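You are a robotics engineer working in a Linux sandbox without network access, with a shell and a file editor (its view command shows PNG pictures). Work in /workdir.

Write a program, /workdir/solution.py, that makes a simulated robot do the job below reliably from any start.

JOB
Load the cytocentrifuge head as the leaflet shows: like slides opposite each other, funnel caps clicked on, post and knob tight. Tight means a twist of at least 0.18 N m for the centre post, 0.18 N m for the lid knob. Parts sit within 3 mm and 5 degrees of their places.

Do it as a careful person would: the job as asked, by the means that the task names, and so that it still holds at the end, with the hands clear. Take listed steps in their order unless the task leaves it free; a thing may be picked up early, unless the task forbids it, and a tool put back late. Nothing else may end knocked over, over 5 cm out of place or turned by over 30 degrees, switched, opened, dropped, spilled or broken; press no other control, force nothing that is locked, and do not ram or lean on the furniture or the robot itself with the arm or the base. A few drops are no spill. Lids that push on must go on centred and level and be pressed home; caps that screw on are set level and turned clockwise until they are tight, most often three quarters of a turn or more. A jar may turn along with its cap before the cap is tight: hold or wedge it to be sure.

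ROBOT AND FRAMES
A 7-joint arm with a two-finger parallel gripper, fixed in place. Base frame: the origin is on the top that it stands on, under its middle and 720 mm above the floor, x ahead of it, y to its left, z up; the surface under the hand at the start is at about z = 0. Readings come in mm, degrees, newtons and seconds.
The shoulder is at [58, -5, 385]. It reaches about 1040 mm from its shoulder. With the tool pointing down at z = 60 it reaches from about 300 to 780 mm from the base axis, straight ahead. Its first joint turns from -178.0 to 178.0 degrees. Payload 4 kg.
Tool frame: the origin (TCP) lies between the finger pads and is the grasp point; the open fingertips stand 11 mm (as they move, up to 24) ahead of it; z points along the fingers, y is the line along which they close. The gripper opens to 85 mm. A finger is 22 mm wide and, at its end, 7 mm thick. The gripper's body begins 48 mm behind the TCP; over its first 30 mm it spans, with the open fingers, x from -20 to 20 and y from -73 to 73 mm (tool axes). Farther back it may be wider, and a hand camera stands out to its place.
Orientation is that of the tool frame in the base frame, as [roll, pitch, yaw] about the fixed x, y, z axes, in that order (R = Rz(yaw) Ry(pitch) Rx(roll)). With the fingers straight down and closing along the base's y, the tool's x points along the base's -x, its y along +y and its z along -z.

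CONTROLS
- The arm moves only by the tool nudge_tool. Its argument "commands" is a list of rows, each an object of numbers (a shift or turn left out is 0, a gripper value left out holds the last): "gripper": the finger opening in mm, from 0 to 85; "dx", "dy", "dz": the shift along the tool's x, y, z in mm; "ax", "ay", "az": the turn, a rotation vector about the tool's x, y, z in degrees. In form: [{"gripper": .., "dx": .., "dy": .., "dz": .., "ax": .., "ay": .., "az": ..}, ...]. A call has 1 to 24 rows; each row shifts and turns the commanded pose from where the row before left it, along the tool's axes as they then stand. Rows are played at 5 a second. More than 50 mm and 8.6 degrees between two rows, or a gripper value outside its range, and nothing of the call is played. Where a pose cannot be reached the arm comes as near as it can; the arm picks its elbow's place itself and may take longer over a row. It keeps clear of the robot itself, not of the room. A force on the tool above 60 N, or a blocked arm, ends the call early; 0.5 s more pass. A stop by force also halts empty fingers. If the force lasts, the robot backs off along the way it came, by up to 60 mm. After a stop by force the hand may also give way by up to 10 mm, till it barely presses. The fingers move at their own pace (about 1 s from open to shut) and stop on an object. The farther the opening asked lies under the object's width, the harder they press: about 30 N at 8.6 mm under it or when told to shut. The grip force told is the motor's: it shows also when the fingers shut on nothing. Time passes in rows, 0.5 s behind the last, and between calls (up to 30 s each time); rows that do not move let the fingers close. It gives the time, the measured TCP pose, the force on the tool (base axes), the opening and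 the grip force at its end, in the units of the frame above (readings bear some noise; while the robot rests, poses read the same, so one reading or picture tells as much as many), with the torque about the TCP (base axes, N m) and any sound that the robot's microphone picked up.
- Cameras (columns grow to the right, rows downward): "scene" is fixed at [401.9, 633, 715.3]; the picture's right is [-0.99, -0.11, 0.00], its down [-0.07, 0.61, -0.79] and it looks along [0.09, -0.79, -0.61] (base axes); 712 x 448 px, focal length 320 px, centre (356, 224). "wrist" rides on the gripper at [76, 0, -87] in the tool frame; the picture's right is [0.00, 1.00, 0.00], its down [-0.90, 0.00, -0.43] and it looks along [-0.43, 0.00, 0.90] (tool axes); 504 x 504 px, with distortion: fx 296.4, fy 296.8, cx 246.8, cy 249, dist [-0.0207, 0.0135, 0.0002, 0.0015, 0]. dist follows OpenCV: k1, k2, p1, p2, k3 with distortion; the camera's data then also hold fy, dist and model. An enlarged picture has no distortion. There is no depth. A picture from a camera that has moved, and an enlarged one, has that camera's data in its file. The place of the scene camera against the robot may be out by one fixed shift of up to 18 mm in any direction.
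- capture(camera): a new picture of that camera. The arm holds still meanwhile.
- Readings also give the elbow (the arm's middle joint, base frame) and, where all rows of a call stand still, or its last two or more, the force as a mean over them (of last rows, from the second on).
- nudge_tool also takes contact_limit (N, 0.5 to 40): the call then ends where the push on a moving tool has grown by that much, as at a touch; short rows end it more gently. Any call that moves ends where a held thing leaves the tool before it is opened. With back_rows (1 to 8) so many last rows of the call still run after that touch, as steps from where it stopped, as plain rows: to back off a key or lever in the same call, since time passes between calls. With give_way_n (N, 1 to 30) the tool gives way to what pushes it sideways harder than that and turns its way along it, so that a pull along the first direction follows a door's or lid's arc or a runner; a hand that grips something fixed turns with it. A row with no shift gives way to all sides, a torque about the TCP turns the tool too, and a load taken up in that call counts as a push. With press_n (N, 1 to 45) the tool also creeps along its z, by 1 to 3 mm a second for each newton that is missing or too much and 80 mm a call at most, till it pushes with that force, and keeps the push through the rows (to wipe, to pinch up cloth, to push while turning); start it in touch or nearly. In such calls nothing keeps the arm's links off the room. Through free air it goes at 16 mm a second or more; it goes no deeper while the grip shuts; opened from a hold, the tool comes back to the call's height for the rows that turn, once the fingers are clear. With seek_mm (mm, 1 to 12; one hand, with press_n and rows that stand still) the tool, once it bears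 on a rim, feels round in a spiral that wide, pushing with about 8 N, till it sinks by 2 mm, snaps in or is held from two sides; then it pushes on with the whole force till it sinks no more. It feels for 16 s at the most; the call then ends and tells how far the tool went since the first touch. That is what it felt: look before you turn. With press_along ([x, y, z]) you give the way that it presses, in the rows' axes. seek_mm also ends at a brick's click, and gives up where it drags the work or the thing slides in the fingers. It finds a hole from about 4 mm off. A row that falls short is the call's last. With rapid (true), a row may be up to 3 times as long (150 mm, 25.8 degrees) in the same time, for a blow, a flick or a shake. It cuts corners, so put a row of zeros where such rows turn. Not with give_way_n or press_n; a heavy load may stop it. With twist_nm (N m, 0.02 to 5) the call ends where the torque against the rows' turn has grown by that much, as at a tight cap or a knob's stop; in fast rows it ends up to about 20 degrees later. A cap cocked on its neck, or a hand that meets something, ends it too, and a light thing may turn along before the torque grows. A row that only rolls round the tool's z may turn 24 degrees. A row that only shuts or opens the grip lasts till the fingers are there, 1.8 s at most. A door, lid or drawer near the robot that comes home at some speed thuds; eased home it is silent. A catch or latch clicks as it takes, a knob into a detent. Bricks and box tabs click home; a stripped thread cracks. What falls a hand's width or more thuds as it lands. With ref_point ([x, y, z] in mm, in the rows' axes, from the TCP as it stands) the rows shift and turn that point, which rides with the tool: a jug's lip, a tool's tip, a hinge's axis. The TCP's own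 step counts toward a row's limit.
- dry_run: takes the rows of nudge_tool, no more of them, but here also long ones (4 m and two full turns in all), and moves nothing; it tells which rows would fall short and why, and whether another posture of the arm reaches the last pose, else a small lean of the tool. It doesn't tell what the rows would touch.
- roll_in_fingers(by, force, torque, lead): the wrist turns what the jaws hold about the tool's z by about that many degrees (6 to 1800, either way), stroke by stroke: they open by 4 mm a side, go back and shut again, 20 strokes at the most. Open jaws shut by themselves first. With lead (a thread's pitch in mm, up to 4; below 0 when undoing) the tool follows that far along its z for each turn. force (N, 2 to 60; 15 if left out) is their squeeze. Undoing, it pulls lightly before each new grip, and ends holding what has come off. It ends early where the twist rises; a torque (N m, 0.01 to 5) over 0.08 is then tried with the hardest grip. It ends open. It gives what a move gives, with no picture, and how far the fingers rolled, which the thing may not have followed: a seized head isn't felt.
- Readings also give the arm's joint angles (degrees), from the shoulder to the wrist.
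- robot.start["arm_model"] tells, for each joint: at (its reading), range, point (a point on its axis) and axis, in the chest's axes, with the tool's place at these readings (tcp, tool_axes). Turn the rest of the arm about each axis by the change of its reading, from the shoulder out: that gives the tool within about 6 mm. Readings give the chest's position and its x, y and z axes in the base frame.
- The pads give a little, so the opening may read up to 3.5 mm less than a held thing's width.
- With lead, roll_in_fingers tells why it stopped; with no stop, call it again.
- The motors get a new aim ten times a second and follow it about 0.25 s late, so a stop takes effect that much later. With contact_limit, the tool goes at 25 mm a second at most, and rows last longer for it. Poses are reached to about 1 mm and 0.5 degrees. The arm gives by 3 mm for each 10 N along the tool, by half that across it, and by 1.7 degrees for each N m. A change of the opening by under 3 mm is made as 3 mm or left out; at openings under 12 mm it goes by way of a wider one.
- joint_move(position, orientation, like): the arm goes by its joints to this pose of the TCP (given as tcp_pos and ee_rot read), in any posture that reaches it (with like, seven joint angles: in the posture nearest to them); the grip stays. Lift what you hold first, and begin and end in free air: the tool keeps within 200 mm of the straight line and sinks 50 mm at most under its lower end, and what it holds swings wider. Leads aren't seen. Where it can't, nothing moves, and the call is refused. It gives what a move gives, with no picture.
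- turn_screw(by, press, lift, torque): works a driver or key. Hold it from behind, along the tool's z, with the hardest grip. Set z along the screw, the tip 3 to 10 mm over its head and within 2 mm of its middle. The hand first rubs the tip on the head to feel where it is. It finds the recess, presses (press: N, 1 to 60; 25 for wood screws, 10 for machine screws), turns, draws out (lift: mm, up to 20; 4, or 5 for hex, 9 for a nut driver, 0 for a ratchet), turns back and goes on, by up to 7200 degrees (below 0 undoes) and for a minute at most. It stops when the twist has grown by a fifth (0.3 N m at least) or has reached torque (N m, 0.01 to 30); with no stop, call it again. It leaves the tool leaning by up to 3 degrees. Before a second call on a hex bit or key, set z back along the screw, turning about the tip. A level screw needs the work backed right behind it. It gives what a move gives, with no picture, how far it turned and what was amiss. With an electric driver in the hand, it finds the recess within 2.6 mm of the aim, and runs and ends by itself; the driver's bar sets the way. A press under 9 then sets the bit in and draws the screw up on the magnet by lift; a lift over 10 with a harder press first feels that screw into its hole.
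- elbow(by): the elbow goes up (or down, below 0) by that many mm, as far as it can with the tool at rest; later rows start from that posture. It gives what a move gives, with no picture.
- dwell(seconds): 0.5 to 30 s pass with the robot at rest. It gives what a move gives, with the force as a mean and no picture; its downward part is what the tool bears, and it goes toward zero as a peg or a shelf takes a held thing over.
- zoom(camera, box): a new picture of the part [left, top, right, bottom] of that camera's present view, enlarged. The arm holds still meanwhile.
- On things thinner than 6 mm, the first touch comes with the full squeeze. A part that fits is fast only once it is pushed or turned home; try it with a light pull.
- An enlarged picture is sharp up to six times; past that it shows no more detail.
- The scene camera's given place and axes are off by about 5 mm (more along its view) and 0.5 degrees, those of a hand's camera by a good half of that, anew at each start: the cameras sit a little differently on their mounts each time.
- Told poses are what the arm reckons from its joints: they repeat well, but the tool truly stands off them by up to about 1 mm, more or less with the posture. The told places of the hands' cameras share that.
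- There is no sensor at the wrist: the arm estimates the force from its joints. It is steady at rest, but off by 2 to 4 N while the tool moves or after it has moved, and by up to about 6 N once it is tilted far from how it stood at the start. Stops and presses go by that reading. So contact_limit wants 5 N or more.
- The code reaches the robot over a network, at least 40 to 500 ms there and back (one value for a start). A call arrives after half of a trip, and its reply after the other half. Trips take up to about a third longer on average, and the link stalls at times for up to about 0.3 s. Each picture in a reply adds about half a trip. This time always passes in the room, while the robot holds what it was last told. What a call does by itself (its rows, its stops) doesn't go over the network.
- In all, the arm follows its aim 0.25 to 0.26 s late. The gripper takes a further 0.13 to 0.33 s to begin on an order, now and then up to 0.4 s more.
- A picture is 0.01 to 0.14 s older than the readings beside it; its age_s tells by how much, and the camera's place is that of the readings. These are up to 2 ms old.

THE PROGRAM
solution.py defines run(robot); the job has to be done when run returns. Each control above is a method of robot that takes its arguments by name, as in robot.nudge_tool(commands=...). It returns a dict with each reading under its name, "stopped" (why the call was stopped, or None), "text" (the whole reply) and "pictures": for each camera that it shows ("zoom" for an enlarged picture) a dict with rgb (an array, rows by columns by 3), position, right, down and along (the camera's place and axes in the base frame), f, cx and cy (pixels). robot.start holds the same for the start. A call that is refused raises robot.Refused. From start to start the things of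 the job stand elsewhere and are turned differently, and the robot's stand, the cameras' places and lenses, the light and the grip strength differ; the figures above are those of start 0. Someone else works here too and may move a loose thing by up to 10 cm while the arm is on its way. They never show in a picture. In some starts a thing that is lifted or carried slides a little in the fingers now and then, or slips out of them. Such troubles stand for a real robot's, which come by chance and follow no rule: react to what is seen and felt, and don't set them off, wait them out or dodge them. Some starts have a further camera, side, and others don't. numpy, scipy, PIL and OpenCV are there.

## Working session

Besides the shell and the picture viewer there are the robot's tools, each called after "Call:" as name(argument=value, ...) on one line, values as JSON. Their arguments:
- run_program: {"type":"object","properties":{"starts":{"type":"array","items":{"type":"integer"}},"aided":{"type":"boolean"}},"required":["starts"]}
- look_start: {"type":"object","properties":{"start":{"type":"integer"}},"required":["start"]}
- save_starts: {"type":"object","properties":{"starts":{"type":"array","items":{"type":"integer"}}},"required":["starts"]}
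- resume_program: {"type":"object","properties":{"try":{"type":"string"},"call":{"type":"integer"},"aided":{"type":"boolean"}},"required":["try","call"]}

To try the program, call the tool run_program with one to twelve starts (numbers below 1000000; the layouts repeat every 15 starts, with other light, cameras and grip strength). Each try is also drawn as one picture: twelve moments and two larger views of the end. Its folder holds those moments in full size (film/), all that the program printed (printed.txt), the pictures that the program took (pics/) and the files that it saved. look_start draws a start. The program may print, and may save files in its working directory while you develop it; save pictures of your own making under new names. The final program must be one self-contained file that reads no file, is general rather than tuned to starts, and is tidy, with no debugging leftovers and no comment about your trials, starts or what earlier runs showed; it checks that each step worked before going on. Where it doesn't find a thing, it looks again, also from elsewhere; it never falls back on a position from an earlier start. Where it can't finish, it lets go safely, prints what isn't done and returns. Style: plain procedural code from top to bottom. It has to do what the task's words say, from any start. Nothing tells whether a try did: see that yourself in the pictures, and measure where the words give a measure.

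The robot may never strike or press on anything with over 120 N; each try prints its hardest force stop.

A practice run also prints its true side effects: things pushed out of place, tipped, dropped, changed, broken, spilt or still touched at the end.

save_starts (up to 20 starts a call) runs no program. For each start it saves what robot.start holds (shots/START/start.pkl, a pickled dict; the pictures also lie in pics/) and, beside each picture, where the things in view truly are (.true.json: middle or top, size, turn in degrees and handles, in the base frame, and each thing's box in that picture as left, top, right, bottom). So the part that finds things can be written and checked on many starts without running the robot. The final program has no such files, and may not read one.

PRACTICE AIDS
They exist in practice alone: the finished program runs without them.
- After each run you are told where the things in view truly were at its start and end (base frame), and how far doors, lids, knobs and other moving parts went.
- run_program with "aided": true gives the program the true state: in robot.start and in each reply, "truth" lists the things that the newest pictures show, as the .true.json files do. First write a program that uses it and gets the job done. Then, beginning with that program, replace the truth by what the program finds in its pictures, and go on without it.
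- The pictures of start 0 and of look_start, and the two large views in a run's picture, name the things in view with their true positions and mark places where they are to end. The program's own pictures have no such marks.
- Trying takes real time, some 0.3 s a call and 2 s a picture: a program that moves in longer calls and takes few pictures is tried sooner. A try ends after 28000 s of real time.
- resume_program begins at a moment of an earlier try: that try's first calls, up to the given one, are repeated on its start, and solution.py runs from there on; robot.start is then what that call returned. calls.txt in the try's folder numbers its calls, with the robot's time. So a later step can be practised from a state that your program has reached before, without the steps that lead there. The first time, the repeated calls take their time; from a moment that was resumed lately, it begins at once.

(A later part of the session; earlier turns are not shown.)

```bash
cd /workdir && cat runs/017_start11/log.txt | cut -c1-300 | tail -40; cat src/b_shapes.py
```

```text
1 nudge_tool 24  t5/7 [ 620.5 -349.5  335.2] F [-1.5 -1.5 -1.6] Tz -0.17 op 85.2 0.0 J [-32  36   0  73   0  49   0] 
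2 nudge_tool 2  t6/9 [ 620.5 -349.4  335.4] F [-1.6 -1.4 -1.8] Tz -0.16 op 85.2 0.1 J [-32  36   0  73   0  49   0] 
5 nudge_tool 13  t10/13 [720.    0.3 334.5] F [-2.2 -1.5 -2.1] Tz 0.03 op 85.2 0.0 J [ -5  36 -10  73   8  49  -5] 
8 nudge_tool 13  t14/18 [620.6 350.1 334.5] F [-0.7 -2.3 -0.1] Tz 0.00 op 85.2 0.1 J [ 23  37 -16  73  14  50  -9] 
11 nudge_tool 11  t17/24 [348.2 319.1 334.6] F [-1.7 -3.2  0. ] Tz 0.03 op 85.2 0.1 J [ 28  17 -25 103   9  54  -9] 
14 nudge_tool 12  t20/28 [490.5   0.1 335. ] F [-1.9  0.4 -1.8] Tz -0.10 op 85.2 0.1 J [ -3  15  -4 103   1  54  -1] 
17 nudge_tool 12  t24/33 [ 347.6 -319.3  335.8] F [-1.5  0.7 -1.5] Tz -0.18 op 85.2 0.1 J [-34  15  18 104  -6  54   7] 
20 nudge_tool 8  t26/37 [ 293.3 -233.2  335.4] F [-0.8 -1.9 -1.4] Tz 0.08 op 85.2 0.0 J [-33  22  17  96  -5  82   6] 
23 nudge_tool 11  t30/41 [389.6  28.5 334.4] F [-0.1  0.5 -2.6] Tz 0.01 op 85.2 0.2 J [ 0 23 -6 96  2 82 -2] 
26 nudge_tool 11  t33/46 [249.7 270.3 334. ] F [ 0.6 -1.9 -3.2] Tz -0.15 op 85.2 0.1 J [ 36  25 -26  95   8  82 -10] 
28 SURVEY 0
29 nudge_tool 16  t45/76 [564.8  -3.5 234. ] F [-2.8 -0.6 -2.1] Tz -0.07 op 85.2 0.0 J [-3 36 -4 89  3 55 -2] 
30   FIT 0 calibrate bowl 0.97 d [-0.6 -0.2 -2.9] [ 0.   0.  18.1] at [562.6  -4.   -2.9] y46.4 tilt0.0
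31 nudge_tool 24  t51/83 [566.   -1.9  98.7] F [-0.3 -0.8 -2.6] Tz 0.01 op 85.2 0.1 J [  14   51   24   95  -29   40 -107] 
32   FIT 1 calibrate bowl 0.97 d [-8.1 -0.9 -1.7] [ 0.   0.  -1.1] at [557.7 -10.4  -1.7] y45.3 tilt0.0
33 nudge_tool 18  t55/90 [519.9  38.7 114. ] F [-0.7  0.  -2.8] Tz 0.04 op 85.2 0.1 J [  8  44   5 104  -6  33 -44] 
34   FIT 2 calibrate bowl 0.97 d [-3.1 -2.3 -1.2] [ 0.   0.  -1.3] at [562.1  -7.8  -1.2] y45.1 tilt0.0
35 nudge_tool 19  t60/95 [568.5   1.7  91.8] F [ 1.4 -1.  -2. ] Tz 0.03 op 85.2 0.1 J [ -9  51 -15  93  20  38  28] 
36   FIT 3 calibrate bowl 0.99 d [-1.4  2.5 -1.8] [ 0.   0.  -0.9] at [559.9  -3.3  -1.8] y45.5 tilt0.0
37 nudge_tool 18  t64/100 [582.8 -28.9 108.5] F [-0.9 -0.6 -2. ] Tz 0.01 op 85.2 0.0 J [-24  56 -36  89  41  48 102] 
38   FIT 4 calibrate bowl 0.87 d [-6.4  4.4 -2. ] [ 0.   0.  -1.3] at [555.1  -5.6  -2. ] y45.1 tilt0.0
39 nudge_tool 23  t79/138 [367.1 120.8 339.4] F [-0.3  0.4  0.2] Tz -0.05 op 85.2 0.0 J [ -4   9 -30 111   6  61  -6] 
40   FIT 5 measure_loose plate 0.92 d [-0.4  0.3  0. ] [ 0.  0. -0.] at [360.8 117.9   4. ] y48.1 tilt0.0
41 nudge_tool 8  t84/152 [220.3 186.3 339.2] F [-0.8 -1.5 -2.5] Tz 0.02 op 85.2 0.2 J [  5  -4 -41 122  -3  60   5] 
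42   FIT 6 measure_loose post 0.89 d [0.2 0.  0. ] [0. 0. 0.] at [216.2 180.9   4. ] y6.0 tilt0.0
43 nudge_tool 24  t103/212 [ 913.8 -131.2  390. ] F [-0.9  1.7 -0.5] Tz -0.58 op 85.2 0.1 J [  -9   79    9   62 -174   86  165] 
44 nudge_tool 22  t106/214 [ 949.5 -149.1  389. ] F [-1.4  3.9 -0.5] Tz -0.61 op 85.2 0.2 J [ -13  106    7    3 -176   69  167] 
45 nudge_tool 22  t107/216 [ 948.2 -148.5  389.9] F [-1.4  2.7 -0.6] Tz -0.58 op 85.2 0.1 J [ -13  107    6    2 -176   69  167] 
46 nudge_tool 24  t108/217 [ 947.5 -148.7  389.5] F [-0.7  2.1 -0.7] Tz -0.38 op 85.2 0.1 J [ -13  107    6    2 -176   68  167] 
47 nudge_tool 24  t109/218 [ 944.4 -148.3  388.8] F [-1.8  1.4 -1.2] Tz -0.50 op 85.2 0.1 J [ -14  107    7    2 -175   69  163] 
48 nudge_tool 15  t110/220 [ 943.5 -147.3  388.2] F [-3.   1.4 -0.7] Tz -0.45 op 85.2 0.1 J [ -14  107    8    2 -174   70  158] 
48 PRINT the arm did not get to [1135. -233.  389.]: fell short
49 nudge_tool 9  t111/221 [ 942.6 -147.4  387.7] F [-2.6  1.1 -0.2] Tz -0.35 op 85.2 0.0 J [ -14  107    8    3 -174   70  158] 
49 PRINT not done: plate, post, clips, slides, funnels, caps, lid, knob
# ---------------------------------------------------------------- edge models
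# A shape has straight edges, rings (x, y, z, radius), drums (x, y, z0, radius0, z1, radius1) whose
# outline depends on the view, and convex solids that hide what lies behind them.

def shape(lines=(), rings=(), drums=(), solids=()):
    return SimpleNamespace(lines=list(lines), rings=list(rings), drums=list(drums), solids=list(solids))


def joined(*shapes):
    return shape(*(sum((getattr(s, key) for s in shapes), []) for key in ("lines", "rings", "drums", "solids")))


def planes_of(corners):
    return np.unique(ConvexHull(corners).equations.round(5), axis=0)


def block(corners):
    corners = np.array(corners, float)
    planes = planes_of(corners)
    on = np.abs(corners @ planes[:, :3].T + planes[:, 3]) < 0.01
    lines = [corners[[i, j]] for i in range(len(corners)) for j in range(i) if (on[i] & on[j]).sum() >= 2]
    return shape(lines, solids=[planes])


def box(xs, ys, zs):
    return block([(x, y, z) for x in xs for y in ys for z in zs])


def wall_along_x(xs, section):
    return block([(x, y, z) for x in xs for y, z in section])


def wall_along_y(ys, section):
    return block([(x, y, z) for y in ys for x, z in section])


def drum(z0, r0, z1, r1, y=0.0, rims=(True, True)):
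    ends = ((z0, r0), (z1, r1))
    corners = [np.array([0, y, z]) + r * heading(a) for z, r in ends for a in range(0, 360, 20)]
    rings = [(0, y, z, r) for (z, r), sharp in zip(ends, rims) if sharp]
    return shape(rings=rings, drums=[(0, y, z0, r0, z1, r1)], solids=[planes_of(corners)])


def moved_solids(solids, frame):
    back = inverse(frame)
    return [planes @ back for planes in solids]


def moved(model, frame):
    """The shape in another upright frame."""
    rings = [(*apply(frame, ring[:3]), ring[3]) for ring in model.rings]
    drums = [(*apply(frame, (x, y, z0)), r0, z1 + frame[2, 3], r1) for x, y, z0, r0, z1, r1 in model.drums]
    return shape([apply(frame, line) for line in model.lines], rings, drums, moved_solids(model.solids, frame))


def with_twin(model):
    """The shape and its mirror image in x."""
    flip = np.diag([-1.0, 1.0, 1.0, 1.0])
    return joined(model, moved(model, flip))


def square(half, z):
    corners = np.array([(half, half, z), (-half, half, z), (-half, -half, z), (half, -half, z)])
    return shape([corners[[i, i - 1]] for i in range(4)])


def points_of(model, step=7.0):
    """Points all along a shape's edges."""
    circles = model.rings + [(x, y, z, r) for x, y, z0, r0, z1, r1 in model.drums
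                             for z, r in np.linspace((z0, r0), (z1, r1), int((z1 - z0) / step) + 2)]
    return np.concatenate([np.linspace(a, b, int(np.linalg.norm(b - a) / step) + 2) for a, b in model.lines]
                          + [[(x, y, z) + r * heading(a) for a in range(0, 360, 20)] for x, y, z, r in circles])


# Every part has its origin at the middle of its foot. Clip, slide and funnel have y towards their back.
HUB = joined(block([(x * h, y * h, z) for h, z in ((8, 12), (8, 29), (6, 33)) for x in (-1, 1) for y in (-1, 1)]),
             drum(33, 4, 50.5, 4, rims=(False, False)), shape(rings=[(0, 0, 52, 3)]))
RIM = shape(rings=[(0, 0, 40.5, 100.4), (0, 0, 40.5, 97.9), (0, 0, 32.5, 89.8)])
BOWL = joined(HUB, RIM)
BOWL_WALL = joined(*[moved(box((-14, 14), (90, 101), (0, 41)), upright((0, 0, 0), a)) for a in range(0, 360, 15)])
POCKET = joined(with_twin(wall_along_y((-11.4, 11.4), [(17.4, 0), (20.4, 0), (20.4, 12), (18.9, 12), (17.4, 9.5)])),
                *[wall_along_x((-17.4, 17.4), [(s * 8.4, 0), (s * 11.4, 0), (s * 11.4, 12), (s * 9.9, 12), (s * 8.4, 9.5)])
                  for s in (-1, 1)])
POCKETS = [upright(70 * heading(a + 90) + 6 * UP, a) for a in (0, 90, 180, 270)]
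PLATE = joined(drum(0, 86, 6, 86, rims=(False, True)), drum(6, 23.7, 24, 23.7, rims=(False, True)), square(8.3, 24),
               *[moved(POCKET, seat) for seat in POCKETS])
POST = joined(drum(0, 13.9, 6, 13.9), drum(6, 11.9, 36, 11.9, rims=(False, False)),
              drum(38, 12.8, 62, 12.8, rims=(False, False)), drum(62, 11.8, 69, 11.8, rims=(False, True)),
              drum(69, 3.85, 103.5, 3.85, rims=(False, False)), shape(rings=[(0, 0, 25, 12), (0, 0, 105.3, 3)]))
CLIP = joined(wall_along_x((-17, 17), [(5, 0), (8, 0), (8, 58), (6.8, 58), (5, 54)]),
              with_twin(wall_along_y((-8, 5), [(13.6, 0), (17, 0), (17, 52), (15.4, 52), (13.6, 48)])),
              with_twin(wall_along_x((9, 13.6), [(-8, 0), (-3.7, 0), (-3.7, 48), (-5.6, 52), (-8, 52)])),
              box((-13.6, 13.6), (-8, 5), (0, 6)))
SLIDE = joined(box((-13, 13), (-0.6, 0.6), (0, 76)),
               shape([np.array([(-13, y, 56), (13, y, 56)]) for y in (-0.6, 0.6)]))
CUP_Y = -19.1
FUNNEL = joined(box((-13, 13), (-1.7, 1.7), (0, 54)), drum(50, 11, 66, 11, CUP_Y, (False, True)),
                drum(14.5, 5.1, 50, 11, CUP_Y, (False, False)), shape(rings=[(0, CUP_Y, 66, 8.9)]),
                shape(solids=box((-5, 5), (CUP_Y, -1.8), (16, 26)).solids))
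CAP = joined(drum(0, 13.8, 10.5, 13.8, rims=(True, False)), shape(rings=[(0, 0, 11.6, 13.4)]))
KNOB = joined(drum(5.5, 17, 20.5, 17, rims=(True, False)), shape(rings=[(0, 0, 21.7, 16.7)]))
LID = joined(drum(77, 19, 95, 19), shape(rings=[(0, 0, 95, 4.7), (0, 0, 8, 96), (0, 0, 12, 96.3)]))
PEDESTAL = joined(box((-150, 130), (-135, 215), (75, 106)), moved(drum(0, 55, 400, 55), pose((60, 0, 0))))
CAMERA_HOUSING = box((40, 108), (-18, 18), (-125, -81))


def fingertip(opening):
    """How far the fingertips stand ahead of the TCP."""
    return 24 - 13 * (min(opening, 85) / 85) ** 2.4


def hand_shape(opening):
    tip, gap = fingertip(opening), opening / 2
    pad = box((gap, gap + 7), (-11, 11), (tip - 38, tip))
    link = block([(x, y, z) for y in (-15, 15)
                  for x, z in ((gap + 7, tip - 13), (gap + 17, tip - 18), (gap + 2, tip - 40), (60 + gap / 3, -48), (12, -60))])
    fingers = moved(with_twin(joined(pad, link)), upright((0, 0, 0), 90))
    return joined(fingers, box((-20, 20), (-70, 70), (-78, -48)), box((-66, 40), (-40, 40), (-150, -78)))
```

```bash
cd /workdir && sed -n 296,380p runs/017_start10/log.txt | cut -c1-260; cat runs/017_start10/printed.txt
```

```text
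267 SNAP slides real 1362s
268 nudge_tool 18  t669/1385 [ 805.3 -141.4  135.4] F [-2.2 -0.7  0.3] Tz 0.23 op 39.7 0.1 J [ -11   76   29   27  -44   76 -107] 
269   FIT 106 measure_loose funnel 0.88 d [-0.5  0.2  0. ] [0. 0. 0.] at [ 803.5 -144.3    4. ] y136.1 tilt0.0
269   FIT 107 measure_loose funnel 0.88 d [-7.  -1.2  0. ] [ 0.  0. 20.] at [ 803.5 -144.3    4. ] y136.0 tilt0.0
269   FIT 108 measure_loose funnel 0.88 d [ 6.1 -0.8  0. ] [  0.   0. -20.] at [ 803.5 -144.3    4. ] y136.1 tilt0.0
269 TAKE funnel (90, -16, 0)
270 nudge_tool 5 {'contact_limit': 12} t674/1391 [ 816.7 -131.8   82.5] F [-0.3 -0.6 -0.2] Tz 0.14 op 39.7 0.1 J [ -11   82   28   22  -44   73 -109] 
271 nudge_tool 3  t676/1396 [ 816.7 -131.9   82.7] F [-0.3 -0.7  0.1] Tz 0.16 op 22.0 43.6 J [ -11   82   28   22  -44   73 -109] 
272 nudge_tool 5  t677/1400 [ 816.1 -131.6  117.4] F [ 0.1 -0.9 -0.6] Tz 0.10 op 22.0 43.8 J [ -11   79   28   22  -44   76 -110] 
273 nudge_tool 20  t682/1408 [552.4 -92.5 243.9] F [-1.8 -0.9  0.4] Tz -0.09 op 22.0 43.3 J [ -5  45  21  74 -22  79 -18] 
274   FIT 109 head_stands_still plate 0.87 d [0.3 0.2 0.2] [ 0.   0.  -0.1] at [517.7 -56.4  12.2] y-47.5 tilt0.0
275 nudge_tool 7  t685/1415 [551.8 -92.  188.6] F [-0.7  0.   0.8] Tz 0.12 op 22.0 44.1 J [ -6  49  20  77 -23  72 -16] 
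276   FIT 110 measure_hold funnel 0.88 d [-0.6 -1.3 -0.2] [ 0.  -0.  -1.1] at [ 562.9 -104.2  109.7] y-137.9 tilt0.2
276   FIT 111 insert clip 0.97 d [-0.5  0.3 -0. ] [ 0.   0.  -0.2] at [ 565.  -107.7   18. ] y-137.0 tilt0.0
277 nudge_tool 3  t687/1420 [552.7 -94.  152.6] F [-1.7 -0.7  1.4] Tz 0.07 op 22.0 43.4 J [ -6  52  19  78 -24  69 -14] 
278 nudge_tool 24 {'contact_limit': 9} t692/1439 [552.9 -94.3 102.5] F [-1.6 -0.8  2. ] Tz 0.06 op 22.0 43.8 J [ -7  57  17  79 -25  63 -13] stopped in row 23: the force on the tool changed by as much as was asked; the commanded pose now lies on the r
278   LOWERED funnel [-0.3  0.1 -0.4] [-0.1 -0.   0.1]
279 nudge_tool 3  t694/1443 [552.9 -94.3 102.5] F [-1.3 -0.8  1.9] Tz 0.08 op 30.7 0.0 J [ -7  57  17  79 -25  63 -13] 
280 nudge_tool 4  t695/1445 [ 564.  -105.7  155.8] F [-0.6  0.4 -0.2] Tz 0.17 op 30.7 0.1 J [ -7  54  18  74 -23  71 -14] 
281   FIT 112 stands_in funnel 1.00 d [-1.2 -1.5 -0.7] [0.  0.  4.5] at [ 564.1 -104.5   22.9] y-132.5 tilt0.0
282 nudge_tool 19  t706/1467 [766.2 -81.3 134.6] F [-0.4  0.3  0.5] Tz 0.09 op 39.7 0.0 J [   1   74   38   30  -37   82 -118] 
283   FIT 113 measure_loose funnel 0.87 d [-0.4  0.   0. ] [0.  0.  0.3] at [753.5 -95.4   4. ] y136.3 tilt0.0
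283   FIT 114 measure_loose funnel 0.87 d [-6.6 -1.2  0. ] [ 0.   0.  19.3] at [753.3 -95.1   4. ] y135.3 tilt0.0
283   FIT 115 measure_loose funnel 0.83 d [ 5.9 -0.9  0. ] [  0.   0. -19.] at [753.7 -95.5   4. ] y137.1 tilt0.0
283 TAKE funnel (90, 0, 0)
284 nudge_tool 5 {'contact_limit': 12} t710/1473 [766.6 -81.2  80.1] F [-0.5  0.   2. ] Tz 0.05 op 39.7 0.0 J [   2   78   37   31  -37   76 -116] 
285 nudge_tool 3  t712/1478 [766.7 -81.2  80.3] F [-0.5  0.1  2.3] Tz 0.06 op 22.0 44.5 J [   2   78   37   31  -37   76 -116] 
286 nudge_tool 5  t714/1482 [766.3 -81.4 115.3] F [-1.2 -1.7 -0.5] Tz 0.10 op 22.0 43.9 J [   2   76   39   31  -38   80 -116] 
287 nudge_tool 24  t719/1494 [591.5 -33.9 248.8] F [-0.6 -1.2  1.2] Tz 0.06 op 22.0 43.2 J [  4  38  14  82 -10  61  23] 
288 nudge_tool 7  t721/1498 [555.3 -23.8 241. ] F [ 0.3 -0.1  1. ] Tz 0.18 op 22.0 43.7 J [ 0 35  6 90 -4 55 49] 
289   FIT 116 head_stands_still plate 0.83 d [0.  0.3 0. ] [ 0.  0. -0.] at [517.6 -56.2  12. ] y-47.4 tilt0.0
290 nudge_tool 7  t724/1504 [555.2 -24.4 186.5] F [-1.2 -0.3  0.2] Tz 0.13 op 22.0 44.1 J [ 0 39  5 94 -4 47 49] 
291   FIT 117 measure_hold funnel 0.84 d [-0.3 -0.4 -0.1] [-0.  -0.   0.1] at [568.7 -11.1 110.1] y-47.5 tilt0.1
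291   FIT 118 insert clip 0.98 d [-0.7  0.  -0. ] [ 0.  0. -0.] at [569.2  -9.3  18. ] y-47.4 tilt0.0
292 nudge_tool 3  t726/1509 [554.5 -23.6 150.5] F [-0.9 -0.1  0.3] Tz 0.10 op 22.0 44.0 J [ 0 43  4 95 -5 42 49] 
293 nudge_tool 24 {'contact_limit': 9} t731/1525 [554.9 -23.7 100.7] F [ 0.  -1.5  1.6] Tz 0.25 op 22.0 44.1 J [ 0 48  5 96 -7 36 51] stopped in row 22: the force on the tool changed by as much as was asked; the commanded pose now lies on the r
293   LOWERED funnel [0.3 0.2 0.3] [ 0.   0.1 -0.1]
294 nudge_tool 3  t733/1529 [554.8 -23.7 100.6] F [ 0.  -1.6  0.9] Tz 0.24 op 30.7 0.0 J [ 0 48  5 96 -7 36 51] 
295 nudge_tool 4  t734/1531 [554.9 -23.7 155.1] F [-2.  -0.5 -0.4] Tz 0.02 op 30.7 0.0 J [ 0 42  6 95 -6 43 50] 
296   FIT 119 stands_in funnel 0.85 d [-0.3 -0.5 -0.2] [0.  0.  0.2] at [567.8 -10.5  24.2] y-47.3 tilt0.0
297 nudge_tool 24  t746/1554 [ 783.  -151.5  191.2] F [-3.   0.7 -0.6] Tz -0.01 op 39.7 0.1 J [-14  72  28  26 -46  83 -93] 
298 nudge_tool 10  t749/1558 [ 842.7 -186.1  133.5] F [-1.7 -2.   1. ] Tz 0.26 op 39.7 0.0 J [ -10   73   31   37  -51   59 -127] 
299   FIT 120 measure_loose funnel 0.97 d [-0.2 -0.3  0. ] [0.  0.  0.2] at [ 853.4 -192.9    4. ] y136.3 tilt0.0
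299   FIT 121 measure_loose funnel 0.75 d [-5.3 -1.   0. ] [ 0.   0.  16.1] at [ 852.4 -192.     4. ] y132.2 tilt0.0
299   FIT 122 measure_loose funnel 0.97 d [ 6.3 -1.4  0. ] [  0.    0.  -19.8] at [ 853.4 -192.9    4. ] y136.3 tilt0.0
299 TAKE funnel (60, -24, 0)
300 nudge_tool 5 {'contact_limit': 12} t753/1565 [ 865.4 -179.5   83.2] F [-1.2 -1.2 -0.3] Tz 0.23 op 39.7 0.1 J [ -12   82   32   26  -50   59 -132] 
301 nudge_tool 3  t755/1571 [ 865.3 -179.2   83.2] F [-2.4 -1.2 -1.1] Tz 0.22 op 20.8 43.9 J [ -11   81   32   27  -50   58 -131] 
302 nudge_tool 5  t757/1577 [ 859.  -178.7   96.9] F [-1.2 -2.9 -6.5] Tz 0.60 op 20.8 43.6 J [ -12   80   32   27  -50   61 -131] 
303 nudge_tool 17  t759/1586 [ 840.8 -172.8  162.3] F [ 0.  -0.9  3.2] Tz 0.28 op 21.1 43.9 J [ -12   76   33   21  -47   73 -136] stopped in row 7: the arm was blocked; the commanded pose is now the measured one
304 nudge_tool 13  t762/1595 [760.6 -81.6 116.7] F [-2.2 -1.2  0. ] Tz 0.31 op 21.1 43.8 J [   1   60   25   73  -53   39 -116] 
305 nudge_tool 24  t768/1607 [761.7 -81.5 251.7] F [-1.8 -0.4 -0.7] Tz 0.06 op 21.1 43.6 J [-12  67  14  23 -30  92 -35] 
306 nudge_tool 24  t774/1620 [763.8 -80.6 252.2] F [ 1.3 -2.8  0. ] Tz 0.12 op 21.1 44.4 J [  9  62  19  39   7  76 101] 
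307 nudge_tool 18  t778/1630 [765.4 -81.7 138.2] F [-2.  -1.1  0.2] Tz 0.04 op 21.1 44.0 J [-36  71 -58  72  64  44 170] 
308   FIT 123 measure_hold funnel 0.65 d [-2.6 -4.9  7.9] [-0.   0.   3.2] at [759.3 -93.5  66.8] y139.7 tilt0.4
308   FIT 124 measure_hold funnel 0.80 d [ -8.3 -13.6  -6. ] [-11.1   6.6   1.1] at [769.5 -91.   53. ] y136.8 tilt13.3
309 nudge_tool 4  t780/1636 [768.7 -81.1 105.4] F [-0.6 -2.1  1.2] Tz 0.06 op 21.1 43.7 J [-28  80 -66  52  68  68 175] 
310 nudge_tool 20 {'contact_limit': 9} t785/1647 [769.9 -82.2  84.1] F [-0.8 -1.5  6.2] Tz 0.25 op 20.8 44.4 J [-28  81 -65  52  69  66 175] 
310   LOWERED funnel [-2.2  0.5 -3.1] [ 0.2  0.2 -0.1]
311 nudge_tool 3  t788/1653 [769.7 -82.3  84. ] F [-1.8 -1.7  0.8] Tz 0.24 op 31.3 0.0 J [-28  81 -65  52  69  66 175] 
312 nudge_tool 4  t789/1654 [758.6 -84.4 135.8] F [-1.1 -0.5  1.1] Tz 0.20 op 31.3 0.1 J [-29  76 -66  54  66  69 175] 
313 nudge_tool 24  t796/1665 [763.1 -83.2 190.2] F [-0.2  0.  -0.1] Tz 0.11 op 40.3 0.0 J [-13  77 -57  20  57  93  22] 
314 nudge_tool 24  t801/1672 [766.5 -81.8 134.7] F [-2.5 -0.8 -2.2] Tz 0.17 op 40.3 0.1 J [ -15   78  -47   27   46   83 -138] 
315 nudge_tool 1  t802/1674 [766.5 -81.5 134.5] F [-2.5 -0.9 -2. ] Tz 0.17 op 40.3 0.0 J [ -15   78  -47   27   46   83 -138] 
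316   FIT 125 measure_loose funnel 0.33 d [ 2.  -0.3  0. ] [  0.    0.  -14.2] at [752.3 -93.7   4. ] y122.2 tilt0.0
316   FIT 126 measure_loose funnel 0.32 d [ 2.6 -1.4  0. ] [  0.    0.  -16.1] at [749.7 -87.1   4. ] y100.3 tilt0.0
316   FIT 127 measure_loose funnel 0.36 d [2.4 0.5 0. ] [  0.    0.  -14.7] at [756.6 -98.5   4. ] y141.6 tilt0.0
316 PRINT the funnel is not where it was
317 nudge_tool 24  t809/1684 [386.4 223.6 333.4] F [ 0.3 -0.9  0.3] Tz 0.12 op 40.3 0.0 J [-13  49 -86  94  42  86 -75] 
318 nudge_tool 12  t812/1688 [196.9 375.9 333.2] F [-0.4 -1.6  0. ] Tz 0.18 op 40.3 0.1 J [ 28  55 -90  90  47  97 -48] 
321 nudge_tool 11  t815/1694 [423.3 169.1 334.3] F [-0.9 -1.1  1. ] Tz 0.06 op 40.3 0.1 J [-17  56 -91  89  48  98 -49] 
324 nudge_tool 12  t819/1701 [ 431.2 -149.7  335.3] F [-1.1 -0.2  1.5] Tz 0.22 op 40.3 0.1 J [-64  57 -93  90  49  99 -50] 
327 nudge_tool 12  t822/1707 [ 291.5 -285.4  336.4] F [-1.5  0.3  0.5] Tz 0.06 op 40.3 0.0 J [-96  52 -92  96  45  94 -50] stopped in row 8: the arm was blocked (upper arm on something outside); the commanded pose is now the measured
328 nudge_tool 7  t824/1710 [ 273.7 -304.3  336.8] F [-1.5 -1.  -0.8] Tz 0.07 op 40.3 0.0 J [-100   50  -88   95   43   93  -47] stopped in row 4: the arm was blocked (upper arm on something outside); the commanded pose is now the measured
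329 nudge_tool 24  t830/1718 [ 236.6 -338.6  337. ] F [-0.3 -0.2  0.9] Tz 0.22 op 40.3 0.0 J [ -88   10  -28  112    4   50 -175] 
330 nudge_tool 24  t834/1724 [ 219.7 -354.3  336.7] F [ 0.8 -0.7  0.7] Tz -0.06 op 40.3 0.1 J [ -19   80  135  107  -63  117 -175] 
331 nudge_tool 4  t835/1725 [ 218.9 -353.2  337.1] F [-0.5 -1.3 -0.2] Tz 0.00 op 40.3 0.0 J [ -19   80  135  107  -63  117 -176] 
331 PRINT the arm did not get to [ 197. -376.  335.]: fell short
332 nudge_tool 3  t837/1727 [ 218.8 -353.2  337. ] F [-0.5 -1.3 -0.1] Tz 0.00 op 40.3 0.1 J [ -19   80  134  107  -63  117 -176] 
332 PRINT not done: funnels, caps, lid, knob
the funnel is not where it was
the arm did not get to [ 197. -376.  335.]: fell short
not done: funnels, caps, lid, knob
real 1727 s
```

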